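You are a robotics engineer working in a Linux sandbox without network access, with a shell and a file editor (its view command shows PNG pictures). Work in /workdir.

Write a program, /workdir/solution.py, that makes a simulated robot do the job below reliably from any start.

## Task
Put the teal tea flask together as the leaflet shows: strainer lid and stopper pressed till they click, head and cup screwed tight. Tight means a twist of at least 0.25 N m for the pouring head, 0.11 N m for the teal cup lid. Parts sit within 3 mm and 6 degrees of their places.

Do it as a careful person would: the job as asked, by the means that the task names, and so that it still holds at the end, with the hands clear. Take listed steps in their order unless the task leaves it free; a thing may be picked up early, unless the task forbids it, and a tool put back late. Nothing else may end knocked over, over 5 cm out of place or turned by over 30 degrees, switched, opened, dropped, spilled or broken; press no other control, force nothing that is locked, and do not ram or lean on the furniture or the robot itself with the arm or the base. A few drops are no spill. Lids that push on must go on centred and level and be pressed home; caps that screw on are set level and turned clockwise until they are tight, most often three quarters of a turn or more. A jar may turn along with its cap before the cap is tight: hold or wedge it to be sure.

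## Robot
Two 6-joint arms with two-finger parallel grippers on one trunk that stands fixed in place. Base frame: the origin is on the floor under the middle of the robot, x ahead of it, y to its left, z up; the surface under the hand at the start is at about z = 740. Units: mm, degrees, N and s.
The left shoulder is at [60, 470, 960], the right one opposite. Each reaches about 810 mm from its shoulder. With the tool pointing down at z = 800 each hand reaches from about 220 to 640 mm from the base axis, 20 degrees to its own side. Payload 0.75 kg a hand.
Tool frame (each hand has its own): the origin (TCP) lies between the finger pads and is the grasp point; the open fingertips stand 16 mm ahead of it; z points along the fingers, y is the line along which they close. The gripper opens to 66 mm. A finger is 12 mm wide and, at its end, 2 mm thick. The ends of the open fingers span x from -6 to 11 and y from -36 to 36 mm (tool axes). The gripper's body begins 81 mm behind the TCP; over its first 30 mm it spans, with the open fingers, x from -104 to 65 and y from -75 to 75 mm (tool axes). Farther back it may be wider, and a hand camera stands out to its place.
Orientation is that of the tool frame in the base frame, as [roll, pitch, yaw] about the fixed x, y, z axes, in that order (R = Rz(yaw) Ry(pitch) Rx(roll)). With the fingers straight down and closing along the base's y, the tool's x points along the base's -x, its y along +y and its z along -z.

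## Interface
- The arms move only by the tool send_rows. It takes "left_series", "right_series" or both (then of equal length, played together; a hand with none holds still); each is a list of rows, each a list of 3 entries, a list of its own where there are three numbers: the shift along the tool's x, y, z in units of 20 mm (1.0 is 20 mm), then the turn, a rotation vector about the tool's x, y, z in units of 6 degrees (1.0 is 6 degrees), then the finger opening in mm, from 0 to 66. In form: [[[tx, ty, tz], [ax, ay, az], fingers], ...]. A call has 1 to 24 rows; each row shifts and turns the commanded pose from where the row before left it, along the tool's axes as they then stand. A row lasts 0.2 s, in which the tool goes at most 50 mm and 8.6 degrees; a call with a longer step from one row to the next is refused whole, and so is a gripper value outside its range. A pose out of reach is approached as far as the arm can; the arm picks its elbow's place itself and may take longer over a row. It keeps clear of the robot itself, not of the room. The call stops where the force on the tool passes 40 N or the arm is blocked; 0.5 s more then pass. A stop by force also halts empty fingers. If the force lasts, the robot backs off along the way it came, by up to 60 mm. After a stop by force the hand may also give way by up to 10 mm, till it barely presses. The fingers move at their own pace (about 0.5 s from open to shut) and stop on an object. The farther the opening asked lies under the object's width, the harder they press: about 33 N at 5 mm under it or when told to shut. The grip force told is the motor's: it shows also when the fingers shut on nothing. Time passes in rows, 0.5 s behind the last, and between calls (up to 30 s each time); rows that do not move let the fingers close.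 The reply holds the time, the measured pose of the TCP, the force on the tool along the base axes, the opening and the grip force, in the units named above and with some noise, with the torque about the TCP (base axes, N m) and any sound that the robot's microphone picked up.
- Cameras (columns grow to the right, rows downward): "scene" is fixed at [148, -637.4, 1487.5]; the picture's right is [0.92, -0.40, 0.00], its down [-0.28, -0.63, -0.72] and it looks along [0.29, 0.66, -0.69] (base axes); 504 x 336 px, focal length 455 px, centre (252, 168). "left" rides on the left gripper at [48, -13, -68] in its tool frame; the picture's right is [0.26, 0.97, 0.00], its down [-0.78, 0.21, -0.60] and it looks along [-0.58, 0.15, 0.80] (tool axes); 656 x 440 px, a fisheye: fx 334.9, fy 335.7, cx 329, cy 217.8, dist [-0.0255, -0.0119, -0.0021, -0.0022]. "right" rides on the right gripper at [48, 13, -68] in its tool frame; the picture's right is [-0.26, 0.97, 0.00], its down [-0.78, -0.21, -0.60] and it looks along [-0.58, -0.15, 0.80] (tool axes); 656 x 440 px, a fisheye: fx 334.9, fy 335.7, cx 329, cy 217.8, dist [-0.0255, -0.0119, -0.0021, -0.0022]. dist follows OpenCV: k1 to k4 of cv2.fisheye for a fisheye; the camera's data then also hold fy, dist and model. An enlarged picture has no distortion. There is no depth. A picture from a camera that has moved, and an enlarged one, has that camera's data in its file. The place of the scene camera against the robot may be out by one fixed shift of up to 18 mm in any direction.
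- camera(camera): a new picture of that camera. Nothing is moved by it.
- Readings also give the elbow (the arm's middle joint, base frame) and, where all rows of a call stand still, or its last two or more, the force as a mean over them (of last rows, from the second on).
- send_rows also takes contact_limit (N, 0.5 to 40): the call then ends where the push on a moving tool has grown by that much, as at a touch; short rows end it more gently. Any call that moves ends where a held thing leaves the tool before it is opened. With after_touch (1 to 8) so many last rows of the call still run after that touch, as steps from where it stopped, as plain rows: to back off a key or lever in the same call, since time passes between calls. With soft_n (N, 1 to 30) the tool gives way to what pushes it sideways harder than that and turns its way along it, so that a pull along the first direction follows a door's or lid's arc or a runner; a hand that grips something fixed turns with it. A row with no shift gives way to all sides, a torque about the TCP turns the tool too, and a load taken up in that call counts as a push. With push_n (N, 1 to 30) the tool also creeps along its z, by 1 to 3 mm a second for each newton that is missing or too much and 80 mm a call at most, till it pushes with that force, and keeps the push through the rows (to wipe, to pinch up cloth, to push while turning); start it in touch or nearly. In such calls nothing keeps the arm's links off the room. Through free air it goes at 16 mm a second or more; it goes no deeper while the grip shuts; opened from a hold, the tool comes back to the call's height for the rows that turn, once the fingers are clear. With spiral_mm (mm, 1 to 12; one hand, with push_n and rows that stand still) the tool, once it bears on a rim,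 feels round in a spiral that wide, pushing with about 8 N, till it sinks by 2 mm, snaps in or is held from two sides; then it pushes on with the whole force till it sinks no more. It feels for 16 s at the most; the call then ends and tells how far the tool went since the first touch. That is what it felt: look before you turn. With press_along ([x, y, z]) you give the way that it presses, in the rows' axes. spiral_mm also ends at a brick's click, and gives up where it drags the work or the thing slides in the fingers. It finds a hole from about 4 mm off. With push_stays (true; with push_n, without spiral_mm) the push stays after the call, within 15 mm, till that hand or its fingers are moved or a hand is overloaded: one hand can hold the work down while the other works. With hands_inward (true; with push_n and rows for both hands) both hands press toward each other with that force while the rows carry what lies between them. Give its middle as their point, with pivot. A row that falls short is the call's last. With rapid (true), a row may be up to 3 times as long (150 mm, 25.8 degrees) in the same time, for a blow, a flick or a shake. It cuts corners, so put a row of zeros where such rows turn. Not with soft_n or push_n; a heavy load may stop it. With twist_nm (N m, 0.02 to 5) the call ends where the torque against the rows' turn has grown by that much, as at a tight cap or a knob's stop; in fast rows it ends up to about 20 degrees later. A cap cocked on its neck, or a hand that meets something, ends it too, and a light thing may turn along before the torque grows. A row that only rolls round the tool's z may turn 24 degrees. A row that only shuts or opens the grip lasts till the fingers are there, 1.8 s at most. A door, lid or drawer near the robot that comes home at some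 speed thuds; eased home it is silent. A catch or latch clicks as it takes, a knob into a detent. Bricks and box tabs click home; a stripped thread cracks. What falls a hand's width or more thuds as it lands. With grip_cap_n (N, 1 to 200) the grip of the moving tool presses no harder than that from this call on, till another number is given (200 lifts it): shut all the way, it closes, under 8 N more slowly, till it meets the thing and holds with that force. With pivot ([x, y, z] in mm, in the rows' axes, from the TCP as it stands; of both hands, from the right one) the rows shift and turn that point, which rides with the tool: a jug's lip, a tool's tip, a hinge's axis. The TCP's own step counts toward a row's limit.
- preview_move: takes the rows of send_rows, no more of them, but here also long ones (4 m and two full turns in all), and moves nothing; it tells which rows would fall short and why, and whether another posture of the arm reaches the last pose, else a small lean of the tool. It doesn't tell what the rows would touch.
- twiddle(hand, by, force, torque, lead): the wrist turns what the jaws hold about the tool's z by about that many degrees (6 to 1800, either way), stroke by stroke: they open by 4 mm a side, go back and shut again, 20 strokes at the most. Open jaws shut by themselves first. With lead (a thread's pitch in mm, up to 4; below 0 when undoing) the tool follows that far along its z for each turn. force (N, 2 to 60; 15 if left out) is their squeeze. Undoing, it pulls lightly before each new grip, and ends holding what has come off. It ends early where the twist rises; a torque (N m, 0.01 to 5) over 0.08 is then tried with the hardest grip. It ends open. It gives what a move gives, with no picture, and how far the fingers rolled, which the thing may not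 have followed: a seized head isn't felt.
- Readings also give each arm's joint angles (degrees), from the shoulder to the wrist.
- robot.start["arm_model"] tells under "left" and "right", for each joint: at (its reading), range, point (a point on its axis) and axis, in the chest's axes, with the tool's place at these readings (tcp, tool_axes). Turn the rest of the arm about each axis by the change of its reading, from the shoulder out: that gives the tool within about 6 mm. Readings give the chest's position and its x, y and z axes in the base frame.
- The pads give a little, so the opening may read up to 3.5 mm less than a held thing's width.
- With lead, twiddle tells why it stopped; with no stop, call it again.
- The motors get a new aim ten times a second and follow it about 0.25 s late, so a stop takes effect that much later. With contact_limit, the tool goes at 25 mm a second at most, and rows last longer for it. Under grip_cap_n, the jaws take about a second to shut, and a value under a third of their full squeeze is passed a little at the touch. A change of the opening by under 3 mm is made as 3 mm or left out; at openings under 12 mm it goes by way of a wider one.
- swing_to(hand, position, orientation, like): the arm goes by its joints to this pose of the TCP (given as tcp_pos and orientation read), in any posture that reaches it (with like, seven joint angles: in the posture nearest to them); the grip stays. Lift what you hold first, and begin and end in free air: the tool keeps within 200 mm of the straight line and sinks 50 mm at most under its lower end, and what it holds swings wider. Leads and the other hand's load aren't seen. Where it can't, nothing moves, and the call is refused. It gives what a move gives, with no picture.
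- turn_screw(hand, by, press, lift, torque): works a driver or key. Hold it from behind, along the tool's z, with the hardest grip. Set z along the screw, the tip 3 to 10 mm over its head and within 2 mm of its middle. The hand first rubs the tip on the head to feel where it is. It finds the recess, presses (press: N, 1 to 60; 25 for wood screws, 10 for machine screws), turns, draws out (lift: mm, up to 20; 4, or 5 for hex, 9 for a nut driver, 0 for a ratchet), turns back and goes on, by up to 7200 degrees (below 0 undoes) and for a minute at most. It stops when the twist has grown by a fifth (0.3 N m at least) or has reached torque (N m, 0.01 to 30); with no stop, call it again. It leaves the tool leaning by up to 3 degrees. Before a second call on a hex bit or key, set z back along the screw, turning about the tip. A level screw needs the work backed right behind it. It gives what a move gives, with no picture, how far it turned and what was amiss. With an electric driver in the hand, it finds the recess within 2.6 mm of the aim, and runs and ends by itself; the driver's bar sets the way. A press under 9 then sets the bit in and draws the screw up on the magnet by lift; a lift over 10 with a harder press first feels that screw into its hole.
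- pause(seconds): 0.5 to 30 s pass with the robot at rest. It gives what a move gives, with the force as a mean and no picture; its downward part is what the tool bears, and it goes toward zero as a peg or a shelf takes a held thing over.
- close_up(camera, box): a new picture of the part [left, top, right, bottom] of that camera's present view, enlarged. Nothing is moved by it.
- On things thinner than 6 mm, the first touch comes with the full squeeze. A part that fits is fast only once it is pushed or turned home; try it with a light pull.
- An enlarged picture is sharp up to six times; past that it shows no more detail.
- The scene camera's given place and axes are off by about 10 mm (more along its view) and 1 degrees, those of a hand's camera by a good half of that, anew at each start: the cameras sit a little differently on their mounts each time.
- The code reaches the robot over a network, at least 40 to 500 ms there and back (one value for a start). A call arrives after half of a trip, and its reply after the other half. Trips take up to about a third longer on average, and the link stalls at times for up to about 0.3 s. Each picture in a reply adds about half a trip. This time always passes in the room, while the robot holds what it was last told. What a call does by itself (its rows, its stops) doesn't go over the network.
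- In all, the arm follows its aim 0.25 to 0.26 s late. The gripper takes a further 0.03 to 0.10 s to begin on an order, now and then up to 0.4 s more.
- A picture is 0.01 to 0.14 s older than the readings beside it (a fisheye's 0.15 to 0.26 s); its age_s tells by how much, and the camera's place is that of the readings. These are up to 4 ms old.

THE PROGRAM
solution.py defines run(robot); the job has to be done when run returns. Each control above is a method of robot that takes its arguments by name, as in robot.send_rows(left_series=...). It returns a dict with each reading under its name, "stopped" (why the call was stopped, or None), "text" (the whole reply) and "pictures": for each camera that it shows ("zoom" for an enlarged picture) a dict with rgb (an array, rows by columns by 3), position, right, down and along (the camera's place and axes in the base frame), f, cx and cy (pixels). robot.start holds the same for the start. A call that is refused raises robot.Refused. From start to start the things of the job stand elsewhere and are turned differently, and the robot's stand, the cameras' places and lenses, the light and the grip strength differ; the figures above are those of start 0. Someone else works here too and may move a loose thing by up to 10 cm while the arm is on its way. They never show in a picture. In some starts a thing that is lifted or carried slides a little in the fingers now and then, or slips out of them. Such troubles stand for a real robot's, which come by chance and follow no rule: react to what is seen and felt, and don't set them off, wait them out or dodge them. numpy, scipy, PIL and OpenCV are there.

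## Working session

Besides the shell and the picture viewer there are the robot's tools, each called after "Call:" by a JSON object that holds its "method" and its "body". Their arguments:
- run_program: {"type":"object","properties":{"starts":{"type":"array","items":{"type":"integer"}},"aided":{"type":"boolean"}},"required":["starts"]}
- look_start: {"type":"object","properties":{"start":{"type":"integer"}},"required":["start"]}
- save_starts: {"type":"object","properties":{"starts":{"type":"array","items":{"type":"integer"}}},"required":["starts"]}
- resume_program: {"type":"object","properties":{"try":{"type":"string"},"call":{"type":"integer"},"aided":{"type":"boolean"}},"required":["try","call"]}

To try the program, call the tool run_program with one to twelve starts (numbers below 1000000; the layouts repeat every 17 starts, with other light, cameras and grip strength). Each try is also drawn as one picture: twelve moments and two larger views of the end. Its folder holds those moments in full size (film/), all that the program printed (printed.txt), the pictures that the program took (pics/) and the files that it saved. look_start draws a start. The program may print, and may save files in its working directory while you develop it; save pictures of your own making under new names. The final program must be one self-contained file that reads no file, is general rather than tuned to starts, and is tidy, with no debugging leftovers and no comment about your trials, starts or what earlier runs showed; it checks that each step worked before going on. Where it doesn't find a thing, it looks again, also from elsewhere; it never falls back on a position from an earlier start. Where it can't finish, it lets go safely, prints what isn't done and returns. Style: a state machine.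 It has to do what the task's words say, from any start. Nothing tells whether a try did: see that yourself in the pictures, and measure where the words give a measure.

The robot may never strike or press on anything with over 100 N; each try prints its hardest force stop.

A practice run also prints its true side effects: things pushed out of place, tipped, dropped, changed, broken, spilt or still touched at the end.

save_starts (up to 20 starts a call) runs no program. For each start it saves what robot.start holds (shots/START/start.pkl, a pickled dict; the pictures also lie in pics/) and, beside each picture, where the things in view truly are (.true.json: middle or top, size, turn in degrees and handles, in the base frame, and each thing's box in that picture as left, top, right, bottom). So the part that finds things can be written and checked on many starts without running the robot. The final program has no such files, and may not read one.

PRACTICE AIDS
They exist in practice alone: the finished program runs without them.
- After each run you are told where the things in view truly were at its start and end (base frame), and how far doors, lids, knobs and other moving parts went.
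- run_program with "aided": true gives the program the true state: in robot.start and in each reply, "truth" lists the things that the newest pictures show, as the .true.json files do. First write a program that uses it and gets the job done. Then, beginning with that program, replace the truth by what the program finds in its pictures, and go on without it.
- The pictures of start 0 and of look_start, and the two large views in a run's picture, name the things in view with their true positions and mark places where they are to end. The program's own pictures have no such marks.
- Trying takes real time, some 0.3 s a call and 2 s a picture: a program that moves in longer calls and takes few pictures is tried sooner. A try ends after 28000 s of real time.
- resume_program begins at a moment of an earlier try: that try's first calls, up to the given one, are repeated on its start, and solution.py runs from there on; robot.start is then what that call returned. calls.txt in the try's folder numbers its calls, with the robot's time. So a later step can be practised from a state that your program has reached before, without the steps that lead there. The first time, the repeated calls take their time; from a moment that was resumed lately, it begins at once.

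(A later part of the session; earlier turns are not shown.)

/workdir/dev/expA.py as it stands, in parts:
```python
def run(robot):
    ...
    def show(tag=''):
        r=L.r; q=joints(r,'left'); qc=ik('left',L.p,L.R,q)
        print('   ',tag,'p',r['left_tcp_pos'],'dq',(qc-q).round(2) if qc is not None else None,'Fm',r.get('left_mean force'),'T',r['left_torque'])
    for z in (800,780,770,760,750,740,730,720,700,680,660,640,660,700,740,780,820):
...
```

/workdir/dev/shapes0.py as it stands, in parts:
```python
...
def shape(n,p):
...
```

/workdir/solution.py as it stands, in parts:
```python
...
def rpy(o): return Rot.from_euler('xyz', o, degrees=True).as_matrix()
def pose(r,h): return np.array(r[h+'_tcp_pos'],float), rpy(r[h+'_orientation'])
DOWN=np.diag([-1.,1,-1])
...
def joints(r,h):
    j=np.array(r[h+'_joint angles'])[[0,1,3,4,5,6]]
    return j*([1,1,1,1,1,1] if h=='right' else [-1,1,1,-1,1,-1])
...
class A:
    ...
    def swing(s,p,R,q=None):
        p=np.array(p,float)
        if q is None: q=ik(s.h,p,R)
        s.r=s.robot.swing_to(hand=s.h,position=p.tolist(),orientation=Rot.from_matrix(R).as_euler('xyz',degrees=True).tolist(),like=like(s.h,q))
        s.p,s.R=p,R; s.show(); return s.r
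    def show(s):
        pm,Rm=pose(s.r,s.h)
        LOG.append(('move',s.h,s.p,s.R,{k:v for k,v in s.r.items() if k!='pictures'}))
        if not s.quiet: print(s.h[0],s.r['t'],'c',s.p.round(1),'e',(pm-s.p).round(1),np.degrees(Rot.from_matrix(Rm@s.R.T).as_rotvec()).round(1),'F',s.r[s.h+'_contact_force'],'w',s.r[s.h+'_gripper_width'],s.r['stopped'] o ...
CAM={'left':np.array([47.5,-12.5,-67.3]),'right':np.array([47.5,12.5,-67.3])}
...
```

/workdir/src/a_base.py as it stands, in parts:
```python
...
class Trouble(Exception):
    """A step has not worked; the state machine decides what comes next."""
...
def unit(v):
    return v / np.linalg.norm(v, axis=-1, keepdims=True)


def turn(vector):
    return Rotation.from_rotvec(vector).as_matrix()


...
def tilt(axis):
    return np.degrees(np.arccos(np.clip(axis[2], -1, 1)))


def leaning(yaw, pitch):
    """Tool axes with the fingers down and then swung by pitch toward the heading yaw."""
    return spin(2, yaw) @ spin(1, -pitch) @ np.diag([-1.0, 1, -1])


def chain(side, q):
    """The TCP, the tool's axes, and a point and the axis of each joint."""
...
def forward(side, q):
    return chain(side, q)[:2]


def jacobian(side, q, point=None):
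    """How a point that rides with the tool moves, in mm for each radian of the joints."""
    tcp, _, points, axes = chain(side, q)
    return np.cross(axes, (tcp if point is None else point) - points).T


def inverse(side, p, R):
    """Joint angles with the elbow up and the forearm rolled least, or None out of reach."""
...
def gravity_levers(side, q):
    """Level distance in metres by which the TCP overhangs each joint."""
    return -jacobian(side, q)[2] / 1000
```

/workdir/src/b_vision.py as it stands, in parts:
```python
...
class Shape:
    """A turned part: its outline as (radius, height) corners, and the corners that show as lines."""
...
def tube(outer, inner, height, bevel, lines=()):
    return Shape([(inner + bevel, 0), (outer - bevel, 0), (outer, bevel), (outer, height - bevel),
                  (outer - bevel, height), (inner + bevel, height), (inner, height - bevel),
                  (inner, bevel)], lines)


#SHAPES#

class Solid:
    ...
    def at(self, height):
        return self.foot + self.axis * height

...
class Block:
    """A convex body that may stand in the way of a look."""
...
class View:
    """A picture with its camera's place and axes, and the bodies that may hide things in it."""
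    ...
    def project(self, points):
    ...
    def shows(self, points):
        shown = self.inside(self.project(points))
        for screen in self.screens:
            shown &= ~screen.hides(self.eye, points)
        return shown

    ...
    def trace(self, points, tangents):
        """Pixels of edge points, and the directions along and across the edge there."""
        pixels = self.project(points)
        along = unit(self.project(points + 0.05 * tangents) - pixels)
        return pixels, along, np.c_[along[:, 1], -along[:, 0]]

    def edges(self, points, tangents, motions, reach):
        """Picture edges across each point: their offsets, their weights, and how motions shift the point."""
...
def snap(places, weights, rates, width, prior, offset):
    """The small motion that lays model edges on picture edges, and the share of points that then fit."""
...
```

```bash
cd /workdir; head -30 runs/012_start3/printed.txt
```

```text
   j5 0.15  [ 0.06  0.61 -0.18  0.    0.36 -0.15] Fr 4.2 Ft 0.4 Fz 2.6 [0.15, 0.09, 0.02]
   pause    [ 0.06  0.66 -0.03  0.    0.29 -0.15] Fr 3.4 Ft -0.5 Fz 2.1 [0.12, 0.09, 0.01]
   pause    [ 0.05  0.66  0.05  0.    0.26 -0.15] Fr 3.5 Ft 0.5 Fz 2.1 [0.15, 0.07, 0.01]
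   pause    [ 0.04  0.69  0.06 -0.    0.26 -0.15] Fr 2.1 Ft 0.2 Fz 2.5 [0.1, 0.1, 0.0]
   zero     [ 0.04  0.69  0.1  -0.    0.25 -0.15] Fr 2.2 Ft -0.3 Fz 2.5 [0.11, 0.08, 0.04]
   zero     [ 0.04  0.71  0.12 -0.01  0.26 -0.15] Fr 1.5 Ft -0.0 Fz 0.9 [0.08, 0.03, -0.05]
   tiny     [ 0.04  0.76  0.11 -0.    0.23 -0.15] Fr 1.0 Ft -0.5 Fz 1.7 [0.11, 0.04, 0.01]
   tiny     [ 0.04  0.74  0.18 -0.01  0.2  -0.15] Fr 1.1 Ft -0.3 Fz 1.4 [0.08, 0.05, 0.03]
   tiny     [ 0.04  0.76  0.18 -0.01  0.2  -0.15] Fr 1.3 Ft 0.1 Fz 0.4 [0.06, 0.03, 0.01]
   j5 0.30  [ 0.04  0.76  0.24 -0.    0.15 -0.15] Fr 5.7 Ft -0.5 Fz 3.2 [0.16, 0.11, 0.04]
   pause    [ 0.05  0.75  0.32 -0.    0.14 -0.15] Fr 4.8 Ft 1.4 Fz 2.2 [0.14, 0.11, 0.02]
   pause    [ 0.02  0.78  0.33 -0.01  0.13 -0.15] Fr 5.3 Ft -0.4 Fz 1.7 [0.13, 0.08, 0.01]
   pause    [ 0.01  0.76  0.43 -0.01  0.05 -0.15] Fr 3.7 Ft 0.6 Fz 1.4 [0.1, 0.07, 0.02]
   zero     [ 0.01  0.77  0.45 -0.01  0.06 -0.15] Fr 2.3 Ft 0.6 Fz 2.5 [0.12, 0.07, 0.01]
   zero     [ 0.04  0.78  0.47 -0.    0.07 -0.15] Fr 1.5 Ft 0.5 Fz 0.9 [0.11, 0.06, 0.03]
   tiny     [ 0.04  0.76  0.52 -0.    0.03 -0.15] Fr 1.6 Ft 0.6 Fz 0.2 [0.08, 0.03, 0.01]
   tiny     [ 0.04  0.78  0.54 -0.01  0.04 -0.15] Fr 1.4 Ft -0.2 Fz 1.0 [0.07, 0.05, 0.03]
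   tiny     [ 0.04  0.78  0.54 -0.01  0.04 -0.15] Fr 0.6 Ft -0.4 Fz 0.6 [0.09, 0.06, 0.0]
   j5 0.45  [ 0.04  0.78  0.57 -0.    0.48 -0.15] Fr -9.7 Ft 0.6 Fz -2.2 [-0.14, -0.05, 0.0]
   pause    [ 0.04  0.82  0.5  -0.    0.54 -0.15] Fr -8.5 Ft -1.3 Fz -1.6 [-0.14, -0.07, -0.05]
   pause    [ 0.03  0.83  0.43 -0.01  0.56 -0.15] Fr -6.6 Ft -0.4 Fz -1.9 [-0.16, -0.07, -0.01]
   pause    [ 0.04  0.83  0.41 -0.    0.54 -0.15] Fr -6.5 Ft -0.1 Fz -0.6 [-0.13, -0.07, 0.01]
   zero     [ 0.03  0.86  0.35 -0.01  0.57 -0.15] Fr -6.0 Ft -1.4 Fz -1.4 [-0.11, -0.07, 0.02]
   zero     [ 0.04  0.85  0.35 -0.    0.56 -0.15] Fr -5.3 Ft -0.4 Fz -0.8 [-0.1, -0.06, -0.02]
   tiny     [ 0.03  0.87  0.28 -0.01  0.59 -0.15] Fr -5.7 Ft 0.2 Fz -0.3 [-0.13, -0.06, 0.01]
   tiny     [ 0.03  0.89  0.23 -0.01  0.63 -0.15] Fr -4.3 Ft 0.6 Fz -1.2 [-0.07, 0.0, -0.02]
   tiny     [ 0.02  0.92  0.2  -0.01  0.64 -0.15] Fr -4.6 Ft 0.6 Fz 0.0 [-0.07, -0.03, 0.0]
   j5 0.60  [ 0.02  0.93  0.2  -0.01  0.63 -0.15] Fr 3.9 Ft -0.3 Fz 1.3 [0.05, 0.05, -0.02]
   pause    [ 0.03  0.92  0.27 -0.01  0.61 -0.15] Fr 4.1 Ft -0.2 Fz 1.2 [0.1, 0.06, 0.02]
   pause    [ 0.04  0.93  0.28 -0.01  0.61 -0.15] Fr 3.4 Ft 0.1 Fz 1.8 [0.08, 0.08, -0.01]
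```

```bash
cd /workdir
cd src; python3 - <<'E'
s=open('b_vision.py').read()
s=s.replace('#SHAPES#','''SHAPES = {
    "flask body": Shape([(0, 0), (28.0, 0), (28.8, 0.8), (28.8, 8.65), (28.0, 9.45), (25.8, 9.45),
                         (25.8, 98.75), (24.4, 100.15), (21.15, 100.15), (21.15, 110.4), (21.3, 110.9),
                         (21.3, 122.8), (20.1, 124), (18.6, 124), (17.7, 123.1), (17.7, 10), (0, 10)],
                        (5, 8, 14)),
    "grip sleeve": tube(29.5, 26.4, 49.85, 0.87, (3, 6)),
    "orange seal": tube(26.0, 21.7, 4.1, 0.55),
    "carry ring": tube(27.5, 21.9, 5.8, 0.63),
    "leaf basket": Shape([(0, 0), (15.9, 0), (16.6, 0.7), (16.6, 49.55), (19.8, 49.55), (20.5, 50.25),
                          (20.5, 59.2), (19.8, 59.9), (15.35, 59.9), (14.55, 59.1), (14.55, 3), (0, 3)], (9,)),
    "strainer lid": Shape([(0, 0), (13.3, 0), (14.15, 0.85), (14.15, 5.7), (19.65, 5.7), (20.5, 6.55),
                           (20.5, 8.35), (19.65, 9.2), (6.43, 9.2), (6.43, 20.1), (5.6, 20.95), (0, 20.95)],
                          (8,)),
    "pouring head": Shape([(0, 0), (27.5, 0), (28.7, 1.2), (28.7, 15.85), (27.5, 17.0), (24.65, 17.0),
                           (24.65, 47.2), (23.45, 48.4), (11.85, 48.4), (10.8, 47.35), (10.8, 10), (0, 10)],
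                          (9,)),
    "red stopper": Shape([(0, 0), (9.3, 0), (10.1, 0.8), (10.1, 6.6), (14.2, 6.6), (15.0, 7.45),
                          (15.0, 17.5), (14.2, 18.3), (0, 18.3)]),
    "cup lid": Shape([(0, 0), (28.5, 0), (29.0, 0.5), (29.0, 4.6), (29.0, 48.65), (26.8, 50.85), (0, 50.85)],
                     (3,)),
}''')
open('b_vision.py','w').write(s)
E
cat > c_arm.py <<'E'

# ---------------------------------------------------------------------- arms

OPEN = 66.0
PINCH = np.array([3.3, 0.0, 13.0])      # where the fingertips bear, in the tool frame
STIFFNESS = np.array([100.0, 280, 230, 80, 100, 10])    # N m for each radian
CAMERA_PLACE = {side: np.array([47.5, -12.5 * sign, -67.25]) for side, sign in SIGN.items()}
CAMERA_AXES = {side: Rotation.from_matrix([[0.2567 * sign, 0.9665, 0], [-0.7751, 0.206 * sign, -0.5973],
                                           [-0.5773, 0.1531 * sign, 0.802]]).as_matrix()
               for side, sign in SIGN.items()}
# One finger, y counted from its gripping face: the corners of its tip, then points farther back.
FINGER = np.array([[8.0, 0, 15.95], [8.45, 1.85, 15.7], [-1.4, -0.1, 15.7], [-21.3, 5.55, -40],
                   [17.8, 22.3, -30], [17.1, 5.0, -30], [-1.4, 1.85, 15.7], [-21.3, 26, -40]])
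FINGER_ROOT = np.array([[x, y, z] for x, z in ((17, -30), (34, -48), (34, -75), (-32, -75), (-21, -40))
                        for y in (8, 33)], float)


def finger_points(points, which, opening):
    return (points + [0, opening / 2, 0]) * [1, which, 1]


def finger_edges(opening):
    """Points on the outlines of both fingers, with tangents that have the finger on one side."""
    points, tangents = [], []
    for which in (-1, 1):
        corners = finger_points(FINGER, which, opening)
        for a, b, first, last, count, way in ((0, 2, 0.1, 0.9, 14, 1), (2, 3, 0.02, 0.8, 30, 1),
                                              (1, 4, 0.03, 0.8, 26, -1)):
            line = corners[b] - corners[a]
            points.append(corners[a] + np.linspace(first, last, count)[:, None] * line)
            tangents.append(np.tile(unit(line) * way * which, (count, 1)))
    return np.vstack(points), np.vstack(tangents)


def lag(side, q, ways):
    """By how much the joints stay off their aims after moving the given ways (-1, 0 or 1)."""
    lever = gravity_levers(side, q)
    sag = np.array([0, 0.08 + 2.9 * lever[1], 0.25, 0, 0.05 + 1.7 * lever[4], 0])
    friction = np.array([0.12, 0.42 + 1.3 * lever[1], 0.3, 0.18, 0.2, 0.2])
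    return sag - friction * ways


class Arm:
    """One arm with its camera. Poses are true ones: the readings less the errors learnt so far."""

    def __init__(self, robot, side):
        self.robot, self.side = robot, side
        self.errors = np.zeros(11)      # six joint offsets, three sags, two leans of the tool
        self.mount = np.zeros(6)        # how the camera sits off its given place
        self.grip, self.ways = OPEN, np.zeros(6)
        self.lens = robot.start["pictures"][side]
        self.read(robot.start)
        self.aim = self.q.copy()

    def read(self, reply):
        q = np.delete(reply[self.side + "_joint angles"], 2) * self.mirror()
        rates = np.radians(jacobian(self.side, q))
        miss = reply[self.side + "_tcp_pos"] - forward(self.side, q)[0]
        self.q = q + rates.T @ np.linalg.solve(rates @ rates.T + 4 * np.eye(3), miss)
        self.width = reply[self.side + "_gripper_width"]
        self.force = np.array(reply.get(self.side + "_mean force", reply[self.side + "_contact_force"]))
        self.torque = np.array(reply[self.side + "_torque"])
        self.reply = reply

    def mirror(self):
        return np.array([-SIGN[self.side], 1, 1, -SIGN[self.side], 1, -SIGN[self.side]])

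    def offsets(self, q):
        offsets = self.errors[:6].copy()
        offsets[[1, 2, 4]] += self.errors[6:9] * gravity_levers(self.side, q)[[1, 2, 4]]
        return offsets

    def pose(self, q=None):
        q = self.q if q is None else q
        p, R = forward(self.side, q + self.offsets(q))
        return p, R @ turn(np.radians([*self.errors[9:], 0]))

    def solve(self, p, R):
        """The joint readings at which the tool truly has this pose, or None."""
        q = inverse(self.side, p, R @ turn(-np.radians([*self.errors[9:], 0])))
        if q is None:
            return None
        q = q - self.offsets(q)
        return q if ((q > JOINT_LOW) & (q < JOINT_HIGH)).all() else None

    def joints_for(self, p, R):
        q = self.solve(p, R)
        if q is None:
            raise Trouble(f"a pose is out of the {self.side} arm's reach")
        return q

    # moving

    def send(self, aims, rest=0, **options):
        """Plays joint aims as rows, then rests for so many rows."""
        rows = []
        for aim in aims:
            (p0, R0), (p1, R1) = forward(self.side, self.aim), forward(self.side, aim)
            angle = Rotation.from_matrix(R0.T @ R1).magnitude()
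            count = int(max(np.linalg.norm(p1 - p0) / 40, np.degrees(angle) / 7.5)) + 1
            for between in np.linspace(self.aim, aim, count + 1)[1:]:
                p1, R1 = forward(self.side, between)
                roll = Rotation.from_matrix(R0.T @ R1).as_rotvec(degrees=True)
                rows.append([(R0.T @ (p1 - p0) / 20).tolist(), (roll / 6).tolist(), self.grip])
                p0, R0 = p1, R1
            self.aim = np.array(aim)
        rows += [[[0, 0, 0], [0, 0, 0], self.grip]] * rest
        for first in range(0, len(rows), 24):
            self.read(self.robot.send_rows(**{self.side + "_series": rows[first:first + 24]}, **options))
            if self.reply["stopped"]:
                print("   STOP", self.side, self.reply["stopped"])  #D
                self.aim, self.ways = self.q.copy(), np.zeros(6)
                return False
        return True

    def swing(self, q):
        """Goes through free air by the joints; this also makes the aim known again after a stop."""
        self.ways = np.sign(q - self.q) * (np.abs(q - self.q) > 0.5)
        aim = q - lag(self.side, q, self.ways)
        p, R = forward(self.side, aim)
        try:
            self.read(self.robot.swing_to(
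                hand=self.side, position=p.tolist(), like=np.insert(aim * self.mirror(), 2, 0).tolist(),
                orientation=Rotation.from_matrix(R).as_euler("xyz", degrees=True).tolist()))
        except self.robot.Refused as refusal:
            raise Trouble(f"the {self.side} arm refused a move: {refusal}") from None
        self.aim = aim
        if self.reply["stopped"]:
            self.aim = self.q.copy()
            raise Trouble(f"the {self.side} arm was stopped on its way")

    def glide(self, p, R=None, step=12.0, rest=2, **options):
        """Goes in a straight line; each joint's aim leads by that joint's friction."""
        p0, R0 = self.pose()
        roll = Rotation.from_matrix(R0.T @ (R0 if R is None else R)).as_rotvec()
        count = int(max(np.linalg.norm(p - p0) / step, np.degrees(np.linalg.norm(roll)) / 6)) + 1
        path = np.array([self.q] + [self.joints_for(p0 + (p - p0) * u, R0 @ turn(roll * u))
                                    for u in np.linspace(0, 1, count + 1)[1:]])
        ways = np.clip(np.diff(path, axis=0) * count / 0.4, -1, 1)
        aims = [q - lag(self.side, q, w) for q, w in zip(path, [ways[0], *ways])]
        self.ways = ways[-1]
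        return self.send(aims, rest, **options)

    def set_grip(self, opening, force=200):
        self.grip = float(opening)
        self.send([], 1, grip_cap_n=force)
        self.send([], 3)

    # looking

    def view(self, picture, screens=()):
        """Gives a picture of this arm's camera its true place, with the fingers as screens."""
        given_R = np.array([picture["right"], picture["down"], picture["along"]]).T @ CAMERA_AXES[self.side]
        given_R = Rotation.from_matrix(given_R).as_matrix()
        (read_p, read_R), (true_p, true_R) = forward(self.side, self.q), self.pose()
        fix = true_R @ read_R.T
        p = true_p + fix @ (picture["position"] - given_R @ CAMERA_PLACE[self.side] - read_p)
        view = self.view_from(p, fix @ given_R, picture, screens)
        view.screens += [Block(finger_points(piece, which, self.width) @ view.R.T + p)
                         for piece in (FINGER, FINGER_ROOT) for which in (-1, 1)]
        return view

    def view_from(self, p, R, picture, screens=()):
        view = View(picture, p + R @ (CAMERA_PLACE[self.side] + self.mount[:3]),
                    CAMERA_AXES[self.side] @ turn(self.mount[3:]).T @ R.T, screens)
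        view.p, view.R = p, R
        return view

    def look(self, solids, margin, screens=()):
        """An enlarged picture of the solids with so much room round them."""
        wide = self.view_from(*self.pose(), self.lens)
        ring = np.array([[np.cos(a), np.sin(a), 0] for a in np.radians(np.arange(0, 360, 30))])
        pixels = wide.project(np.vstack([s.at(z) + (s.shape.radius + margin) * ring for s in solids
                                         for z in (-margin / 2, s.shape.height + margin / 2)]))
        size = np.array(wide.image.shape[1::-1])
        low = np.clip(pixels.min(0), [50, 0], size - [110, 60])
        high = np.clip(pixels.max(0), low + 60, size - [50, 0])
        box = [int(v) for v in (*low, *high)]
        return self.view(self.robot.close_up(camera=self.side, box=box)["pictures"]["zoom"], screens)

    def find_fingertips(self, pictures):
        """Learns how the camera sits on its mount from pictures of the fingers at known openings."""
        self.mount = np.zeros(6)
        steps = np.arange(-22.5, 23, 1.5)
        shifts = np.stack(np.meshgrid(steps, steps, steps), -1).reshape(-1, 3)
        votes = 0
        for picture, opening in pictures:
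            view, (points, tangents) = self.view_from(np.zeros(3), np.eye(3), picture), finger_edges(opening)
            grey = cv2.GaussianBlur(np.log(picture["rgb"].sum(2, dtype=np.float32) + 30), (0, 0), view.f / 130)
            slope = np.dstack([cv2.Sobel(grey, cv2.CV_32F, *d) for d in ((1, 0), (0, 1))]) * view.f / 1040
            for point, tangent in zip(points[::2], tangents[::2]):
                pixels, _, across = view.trace(point - shifts, tangent)
                inside = view.inside(pixels)
                found = slope[tuple((pixels * inside[:, None]).round().astype(int).T[::-1])]
                size = np.linalg.norm(found, axis=1) + 1e-6
                votes = votes + inside * (-(found * across).sum(1) / size).clip(0) ** 8 * size / (size + 0.1)
        self.mount[:3] = shifts[votes.argmax()]
        prior = 1 / np.array([8, 8, 8, 0.008, 0.008, 0.008]) ** 2
        for reach, width in ((10, 4), (6, 2), (4, 1), (3, 0.7)):
            found = []
            for picture, opening in pictures:
                view, (points, tangents) = self.view_from(np.zeros(3), np.eye(3), picture), finger_edges(opening)
                shown = view.shows(points)
                motions = [*-np.eye(3), *(np.cross(points[shown] - view.eye, axis) for axis in np.eye(3))]
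                found.append(view.edges(points[shown], tangents[shown], motions, reach))
            motion, score = snap(*(np.vstack(part) for part in zip(*found)), width, prior, self.mount)
            self.mount += motion
        return score

E
cd ..; cat > dev/build.py <<'E'
import sys,glob
# usage: build.py [extra files...]  (dev build) | build.py final
args=sys.argv[1:]
final=args==['final']
fs=sorted(glob.glob('/workdir/src/[a-y]_*.py'))
if not final and args and args[0].startswith('upto='): fs=[f for f in fs if f.split('/')[-1][0]<=args[0][5]]; args=args[1:]
s=''.join(open(f).read() for f in fs+([] if final else args))
if final: s=''.join(l for l in s.splitlines(True) if not l.rstrip().endswith('#D'))
open('/workdir/solution.py','w').write(s.rstrip()+'\n')
compile(s,'solution.py','exec')
E
cat > dev/expE.py <<'E'

def run(robot):
    np.set_printoptions(linewidth=200,suppress=True,precision=2)
    a=Arm(robot,'left'); b=Arm(robot,'right'); b.swing(b.solve(np.array([280,-400,1020.]),leaning(0,0)))
    rng=np.random.default_rng(0); P=np.array([320,0,920.]); R=leaning(-60,0)
    for comp,rest,gain in((0,8,1),(.4,8,.8),(.7,8,.8),(.4,2,.8),(0,16,1)):
        E=[]
        for k in range(8):
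            T=P+np.r_[rng.uniform(-10,10,2),0]; a.swing(a.solve(T+[0,0,50],R)); a.glide(T,R,rest=rest); out=[]; ee=[]
            for it in range(6):
                p,Rm=a.pose(); out.append('%5.2f %5.2f %4.1f (%.2f)'%(*(p-T),tilt(-Rm[:,2]))); ee.append(np.hypot(*(p-T)[:2]))
                if it==5: break
                tcp,_,pts,axes=chain('left',a.q); J=np.vstack([np.radians(jacobian('left',a.q)),axes.T])
                e=np.r_[T-p,Rotation.from_matrix(R@Rm.T).as_rotvec(degrees=True)]; W=1/np.array([.2,.2,2.5,.4,.4,2])**2
                dq=np.linalg.solve((J.T*W)@J+np.diag(1/np.array([.2,.05,.5,.3,.5,.01])**2),(J.T*W)@e); dq[1]=0
                w=np.where(np.abs(dq)>.03,np.sign(dq),a.ways)
                a.send([a.aim+gain*dq-comp*(lag('left',a.q,w)-lag('left',a.q,a.ways))],rest); a.ways=w
            E.append(ee)
            if k<3: print(' | '.join(out))
        E=np.array(E); print('==',comp,rest,gain,'median',np.median(E,0),'best',np.sort(E.min(1)))
E
python3 dev/build.py dev/expE.py
```

```text
(no output)
```

Call:
{"method": "run_program", "body": {"starts": [3], "aided": true}}

```text
start 3: the program ran to its end; ended at 718 s after 281 calls; force stops 0; side effects: none; picture: runs/013_start3/film.png
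truly, at the start (base frame, mm): teal flask body middle [503.0, -98.0, 802.0], turned 137.0 degrees; grip sleeve middle [306.0, 143.0, 765.0], turned 79.0 degrees; orange seal middle [505.0, 257.0, 754.0], turned -72.0 degrees; carry ring middle [474.0, 352.0, 755.0], turned 108.0 degrees; leaf basket middle [378.0, -97.0, 770.0], turned 15.0 degrees; strainer lid middle [424.0, 143.0, 750.0], turned 48.0 degrees; pouring head middle [470.0, 34.0, 764.0], turned 165.0 degrees; red stopper middle [382.0, -12.0, 749.0], turned 107.0 degrees; teal cup lid middle [405.0, -174.0, 765.0], turned -23.0 degrees; ring rest middle [488.0, 310.0, 746.0], turned -72.0 degrees; leaflet middle [737.0, 8.0, 873.0], turned -86.0 degrees
truly, at the end (base frame, mm): teal flask body middle [503.0, -98.0, 802.0], turned 137.0 degrees; grip sleeve middle [306.0, 143.0, 765.0], turned 79.0 degrees; orange seal middle [505.0, 257.0, 754.0], turned -72.0 degrees; carry ring middle [474.0, 352.0, 755.0], turned 108.0 degrees; leaf basket middle [378.0, -97.0, 770.0], turned 15.0 degrees; strainer lid middle [424.0, 143.0, 750.0], turned 48.0 degrees; pouring head middle [470.0, 34.0, 764.0], turned 165.0 degrees; red stopper middle [382.0, -12.0, 749.0], turned 107.0 degrees; teal cup lid middle [405.0, -174.0, 765.0], turned -23.0 degrees; ring rest middle [488.0, 310.0, 746.0], turned -72.0 degrees; leaflet middle [737.0, 8.0, 873.0], turned -86.0 degrees
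.9 (0.27)
 1.36  0.01  1.7 (0.09) |  0.86  0.90 -1.2 (0.15) | -0.45  0.38 -2.1 (0.21) | -0.86  0.61 -2.0 (0.41) | -0.44 -0.11 -2.0 (0.21) | -0.34 -0.23 -2.1 (0.21)
== 0 8 1 median [0.96 0.53 0.48 0.52 0.51 0.5 ] best [0.12 0.13 0.14 0.27 0.29 0.41 0.41 0.56]
 2.17 -2.20  3.2 (0.23) | -0.25  0.61 -3.3 (0.71) | -1.28  0.77 -3.3 (0.92) | -0.83  0.44 -3.0 (0.86) |  0.47 -0.36 -3.1 (0.48) | -0.03 -0.57 -3.3 (0.51)
-0.06  0.09 -0.1 (0.06) | -0.07  0.30 -0.6 (0.01) |  0.22 -0.08 -2.7 (0.15) |  0.15 -0.14 -3.1 (0.16) | -0.45  0.87 -2.2 (0.50) | -0.16  0.49 -1.8 (0.39)
 0.37  2.14  0.7 (0.13) |  0.56  0.78  0.3 (0.05) |  0.19 -1.15 -0.1 (0.35) | -0.24 -0.46 -1.4 (0.23) | -0.75  0.57 -1.1 (0.28) | -0.45  0.35 -1.1 (0.25)
== 0.4 8 0.8 median [1.41 0.79 1.3  0.79 0.7  0.57] best [0.11 0.19 0.29 0.4  0.49 0.51 0.54 0.57]
 0.52  0.00  0.9 (0.03) |  0.11  0.24 -0.4 (0.13) |  0.44 -0.70 -1.6 (0.20) | -0.20 -0.66 -2.1 (0.07) | -0.87  1.04 -2.2 (0.45) | -0.59  1.15 -2.4 (0.46)
-0.35  0.01 -1.9 (0.24) | -0.28  0.44 -0.6 (0.00) |  0.72 -0.58  0.2 (0.02) |  0.20  0.16 -2.3 (0.20) |  0.01  0.53 -0.4 (0.42) |  0.34 -0.30 -0.2 (0.25)
 0.90 -1.22  1.2 (0.14) |  0.20  0.27 -1.6 (0.33) |  0.00  0.58 -1.7 (0.44) | -0.21  0.62 -1.6 (0.54) |  0.01 -0.19 -1.9 (0.35) | -0.09 -0.27 -2.2 (0.37)
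== 0.7 8 0.8 median [0.58 0.32 0.83 0.54 0.51 0.45] best [0.09 0.17 0.19 0.25 0.26 0.26 0.28 0.43]
 0.93 -1.11  1.5 (0.30) | -0.08  0.71 -1.8 (0.19) | -0.47  1.21 -2.1 (0.41) |  0.03  0.30 -1.8 (0.15) | -0.07  0.31 -2.0 (0.18) | -0.17  0.22 -2.1 (0.18)
 0.11 -0.38  2.5 (0.04) |  0.09 -0.45  1.2 (0.05) | -0.21 -0.23  0.2 (0.03) | -0.30 -0.15 -0.3 (0.10) | -0.41 -0.02 -0.8 (0.16) | -0.50  0.16 -1.2 (0.23)
 0.47 -0.29  1.1 (0.11) |  0.41  0.03 -1.2 (0.19) |  0.01 -0.03 -1.5 (0.22) | -0.10 -0.02 -1.6 (0.28) | -0.21 -0.09 -1.7 (0.27) | -0.30 -0.00 -1.9 (0.32)
== 0.4 2 0.8 median [0.71 0.51 0.41 0.42 0.51 0.4 ] best [0.03 0.12 0.24 0.25 0.27 0.28 0.31 0.85]
 0.55 -0.48  1.5 (0.37) |  0.15  0.42 -1.5 (0.16) | -0.14  0.82 -2.4 (0.30) | -0.23  0.80 -1.7 (0.43) |  0.18  0.08 -2.2 (0.21) |  0.27 -0.10 -2.3 (0.19)
 0.45 -0.30  0.3 (0.04) |  0.26  0.38 -1.9 (0.15) | -0.05  0.60 -3.1 (0.30) | -0.27  0.59 -3.5 (0.35) | -0.17 -0.20 -1.7 (0.32) | -0.16 -0.41 -1.7 (0.31)
 0.18  0.69 -2.9 (0.09) |  0.09  0.68 -3.0 (0.17) |  0.42 -0.09 -0.3 (0.12) |  0.01 -0.13 -1.0 (0.18) | -0.15 -0.19 -1.6 (0.22) | -0.38 -0.20 -2.3 (0.30)
== 0 16 1 median [0.74 0.57 0.77 0.76 0.45 0.45] best [0.13 0.2  0.25 0.26 0.27 0.31 0.37 0.61]
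```

```bash
cd /workdir && ls -la . src dev runs && cat src/a_base.py
```

```text
.:
total 68
drwxr-xr-x  8 agent agent  4096 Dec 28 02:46 .
drwxr-xr-x 22 root  root   4096 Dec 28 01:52 ..
drwxr-xr-x  2 agent agent  4096 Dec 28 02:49 dev
drwxr-xr-x  2 agent agent  4096 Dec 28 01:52 pics
drwxr-xr-x 23 agent agent  4096 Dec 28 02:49 runs
drwxr-xr-x 19 agent agent  4096 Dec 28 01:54 shots
-rw-r--r--  1 agent agent 29484 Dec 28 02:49 solution.py
drwxr-xr-x  2 agent agent  4096 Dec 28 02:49 src
drwxr-xr-x  3 agent agent  4096 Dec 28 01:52 start0

dev:
total 112616
drwxr-xr-x 2 agent agent      4096 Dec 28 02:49 .
drwxr-xr-x 8 agent agent      4096 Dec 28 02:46 ..
-rw-r--r-- 1 agent agent      2910 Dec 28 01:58 base0.py
-rw-r--r-- 1 agent agent       527 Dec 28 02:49 build.py
-rw-r--r-- 1 agent agent      2058 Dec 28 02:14 calshape.py
-rw-r--r-- 1 agent agent     34667 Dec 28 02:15 campose.pkl
-rw-r--r-- 1 agent agent      1213 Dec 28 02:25 expA.py
-rw-r--r-- 1 agent agent      1672 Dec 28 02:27 expB.py
-rw-r--r-- 1 agent agent      2068 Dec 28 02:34 expC.py
-rw-r--r-- 1 agent agent      1478 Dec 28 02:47 expD.py
-rw-r--r-- 1 agent agent      1356 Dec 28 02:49 expE.py
-rw-r--r-- 1 agent agent      2020 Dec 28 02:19 fing0.py
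-rw-r--r-- 1 agent agent      4498 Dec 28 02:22 fing1.py
-rw-r--r-- 1 agent agent 115184810 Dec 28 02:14 fits.pkl
-rw-r--r-- 1 agent agent       296 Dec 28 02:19 fm0.npy
-rw-r--r-- 1 agent agent      1040 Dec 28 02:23 fm1.pkl
-rw-r--r-- 1 agent agent      5202 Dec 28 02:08 kin.py
-rw-r--r-- 1 agent agent       670 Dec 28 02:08 mont.py
-rw-r--r-- 1 agent agent      1378 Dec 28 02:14 par.pkl
-rw-r--r-- 1 agent agent      1755 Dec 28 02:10 shapes0.py
-rw-r--r-- 1 agent agent      7302 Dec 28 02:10 vis0.py

runs:
total 92
drwxr-xr-x 23 agent agent 4096 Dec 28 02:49 .
drwxr-xr-x  8 agent agent 4096 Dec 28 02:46 ..
drwxr-xr-x  4 agent agent 4096 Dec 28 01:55 002_start0
drwxr-xr-x  4 agent agent 4096 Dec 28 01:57 003_start0
drwxr-xr-x  4 agent agent 4096 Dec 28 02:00 004_start0
drwxr-xr-x  4 agent agent 4096 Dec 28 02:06 005_start0
drwxr-xr-x  4 agent agent 4096 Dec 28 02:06 005_start3
drwxr-xr-x  4 agent agent 4096 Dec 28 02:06 005_start5
drwxr-xr-x  4 agent agent 4096 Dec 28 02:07 006_start1
drwxr-xr-x  4 agent agent 4096 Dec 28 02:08 006_start13
drwxr-xr-x  4 agent agent 4096 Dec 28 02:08 006_start9
drwxr-xr-x  4 agent agent 4096 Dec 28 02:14 007_start0
drwxr-xr-x  4 agent agent 4096 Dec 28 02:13 007_start13
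drwxr-xr-x  4 agent agent 4096 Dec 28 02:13 007_start2
drwxr-xr-x  4 agent agent 4096 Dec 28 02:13 007_start7
drwxr-xr-x  4 agent agent 4096 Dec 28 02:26 008_start3
drwxr-xr-x  4 agent agent 4096 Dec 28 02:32 009_start2
drwxr-xr-x  4 agent agent 4096 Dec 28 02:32 009_start21
drwxr-xr-x  4 agent agent 4096 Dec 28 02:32 009_start3
drwxr-xr-x  4 agent agent 4096 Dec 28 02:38 010_start3
drwxr-xr-x  4 agent agent 4096 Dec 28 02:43 011_start3
drwxr-xr-x  4 agent agent 4096 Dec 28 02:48 012_start3
drwxr-xr-x  4 agent agent 4096 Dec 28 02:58 013_start3

src:
total 40
drwxr-xr-x 2 agent agent  4096 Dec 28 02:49 .
drwxr-xr-x 8 agent agent  4096 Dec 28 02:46 ..
-rw-r--r-- 1 agent agent  3610 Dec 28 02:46 a_base.py
-rw-r--r-- 1 agent agent 13576 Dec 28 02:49 b_vision.py
-rw-r--r-- 1 agent agent 10942 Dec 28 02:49 c_arm.py
"""Puts the tea flask together with two arms, guided by the two hand cameras.

Units are mm, degrees and N. Positions are in the base frame unless named otherwise.
"""
import cv2
import numpy as np
from scipy.ndimage import gaussian_filter1d
from scipy.spatial import ConvexHull
from scipy.spatial.transform import Rotation

TABLE = 740.0
UP = np.array([0.0, 0.0, 1.0])


class Trouble(Exception):
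    """A step has not worked; the state machine decides what comes next."""


# ---------------------------------------------------------------- kinematics

SIGN = {"left": 1, "right": -1}
SHOULDER = {side: np.array([60.0, 470.0 * sign, 960.0]) for side, sign in SIGN.items()}
FLANGE = np.array([[0.0, 0, 1], [0, 1, 0], [-1, 0, 0]])
JOINT_LOW = np.array([-170, -98, 22, -170, -100, -168])
JOINT_HIGH = np.array([170, 66, 165, 170, 120, 168])


def unit(v):
    return v / np.linalg.norm(v, axis=-1, keepdims=True)


def turn(vector):
    return Rotation.from_rotvec(vector).as_matrix()


def spin(axis, degrees):
    """Rotation about the x (0), y (1) or z (2) axis."""
    c, s = np.cos(np.radians(degrees)), np.sin(np.radians(degrees))
    i, j = (axis + 1) % 3, (axis + 2) % 3
    matrix = np.eye(3)
    matrix[i, i], matrix[j, j], matrix[i, j], matrix[j, i] = c, c, -s, s
    return matrix


def heading(v):
    return np.degrees(np.arctan2(v[1], v[0]))


def wrap(degrees):
    return (degrees + 180) % 360 - 180


def tilt(axis):
    return np.degrees(np.arccos(np.clip(axis[2], -1, 1)))


def leaning(yaw, pitch):
    """Tool axes with the fingers down and then swung by pitch toward the heading yaw."""
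    return spin(2, yaw) @ spin(1, -pitch) @ np.diag([-1.0, 1, -1])


def chain(side, q):
    """The TCP, the tool's axes, and a point and the axis of each joint."""
    shoulder = SHOULDER[side]
    waist = spin(2, q[0])
    upper = waist @ spin(1, q[1])
    fore = upper @ spin(1, q[2] - 90)
    rolled = fore @ spin(0, q[3])
    hand = rolled @ spin(1, q[4])
    elbow = shoulder + upper @ [60, 0, 300]
    wrist = elbow + 300 * fore[:, 0]
    points = np.array([shoulder, shoulder, elbow, wrist, wrist, wrist])
    axes = np.array([UP, waist[:, 1], waist[:, 1], fore[:, 0], rolled[:, 1], hand[:, 0]])
    return wrist + 200 * hand[:, 0], hand @ spin(0, q[5]) @ FLANGE, points, axes


def forward(side, q):
    return chain(side, q)[:2]


def jacobian(side, q, point=None):
    """How a point that rides with the tool moves, in mm for each radian of the joints."""
    tcp, _, points, axes = chain(side, q)
    return np.cross(axes, (tcp if point is None else point) - points).T


def inverse(side, p, R):
    """Joint angles with the elbow up and the forearm rolled least, or None out of reach."""
    wrist = p - 200 * R[:, 2] - SHOULDER[side]
    out, distance, upper = np.hypot(*wrist[:2]), np.linalg.norm(wrist), np.hypot(60, 300)
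    cosine = (upper ** 2 + distance ** 2 - 300 ** 2) / (2 * upper * distance)
    if abs(cosine) > 1:
        return None
    rise = np.arctan2(wrist[2], out) + np.arccos(cosine)
    q0, q1 = heading(wrist), np.degrees(np.arctan2(300, 60) - rise)
    q2 = 90 - q1 - heading([out - upper * np.cos(rise), wrist[2] - upper * np.sin(rise)])
    M = (spin(2, q0) @ spin(1, q1 + q2 - 90)).T @ R @ FLANGE.T
    q3, q4, q5 = heading([-M[2, 0], M[1, 0]]), tilt(M[::-1, 0]), heading([M[0, 2], M[0, 1]])
    if abs(q3) > 90:
        q3, q4, q5 = wrap(q3 + 180), -q4, wrap(q5 + 180)
    return np.array([q0, q1, q2, q3, q4, q5])


def gravity_levers(side, q):
    """Level distance in metres by which the TCP overhangs each joint."""
    return -jacobian(side, q)[2] / 1000
```

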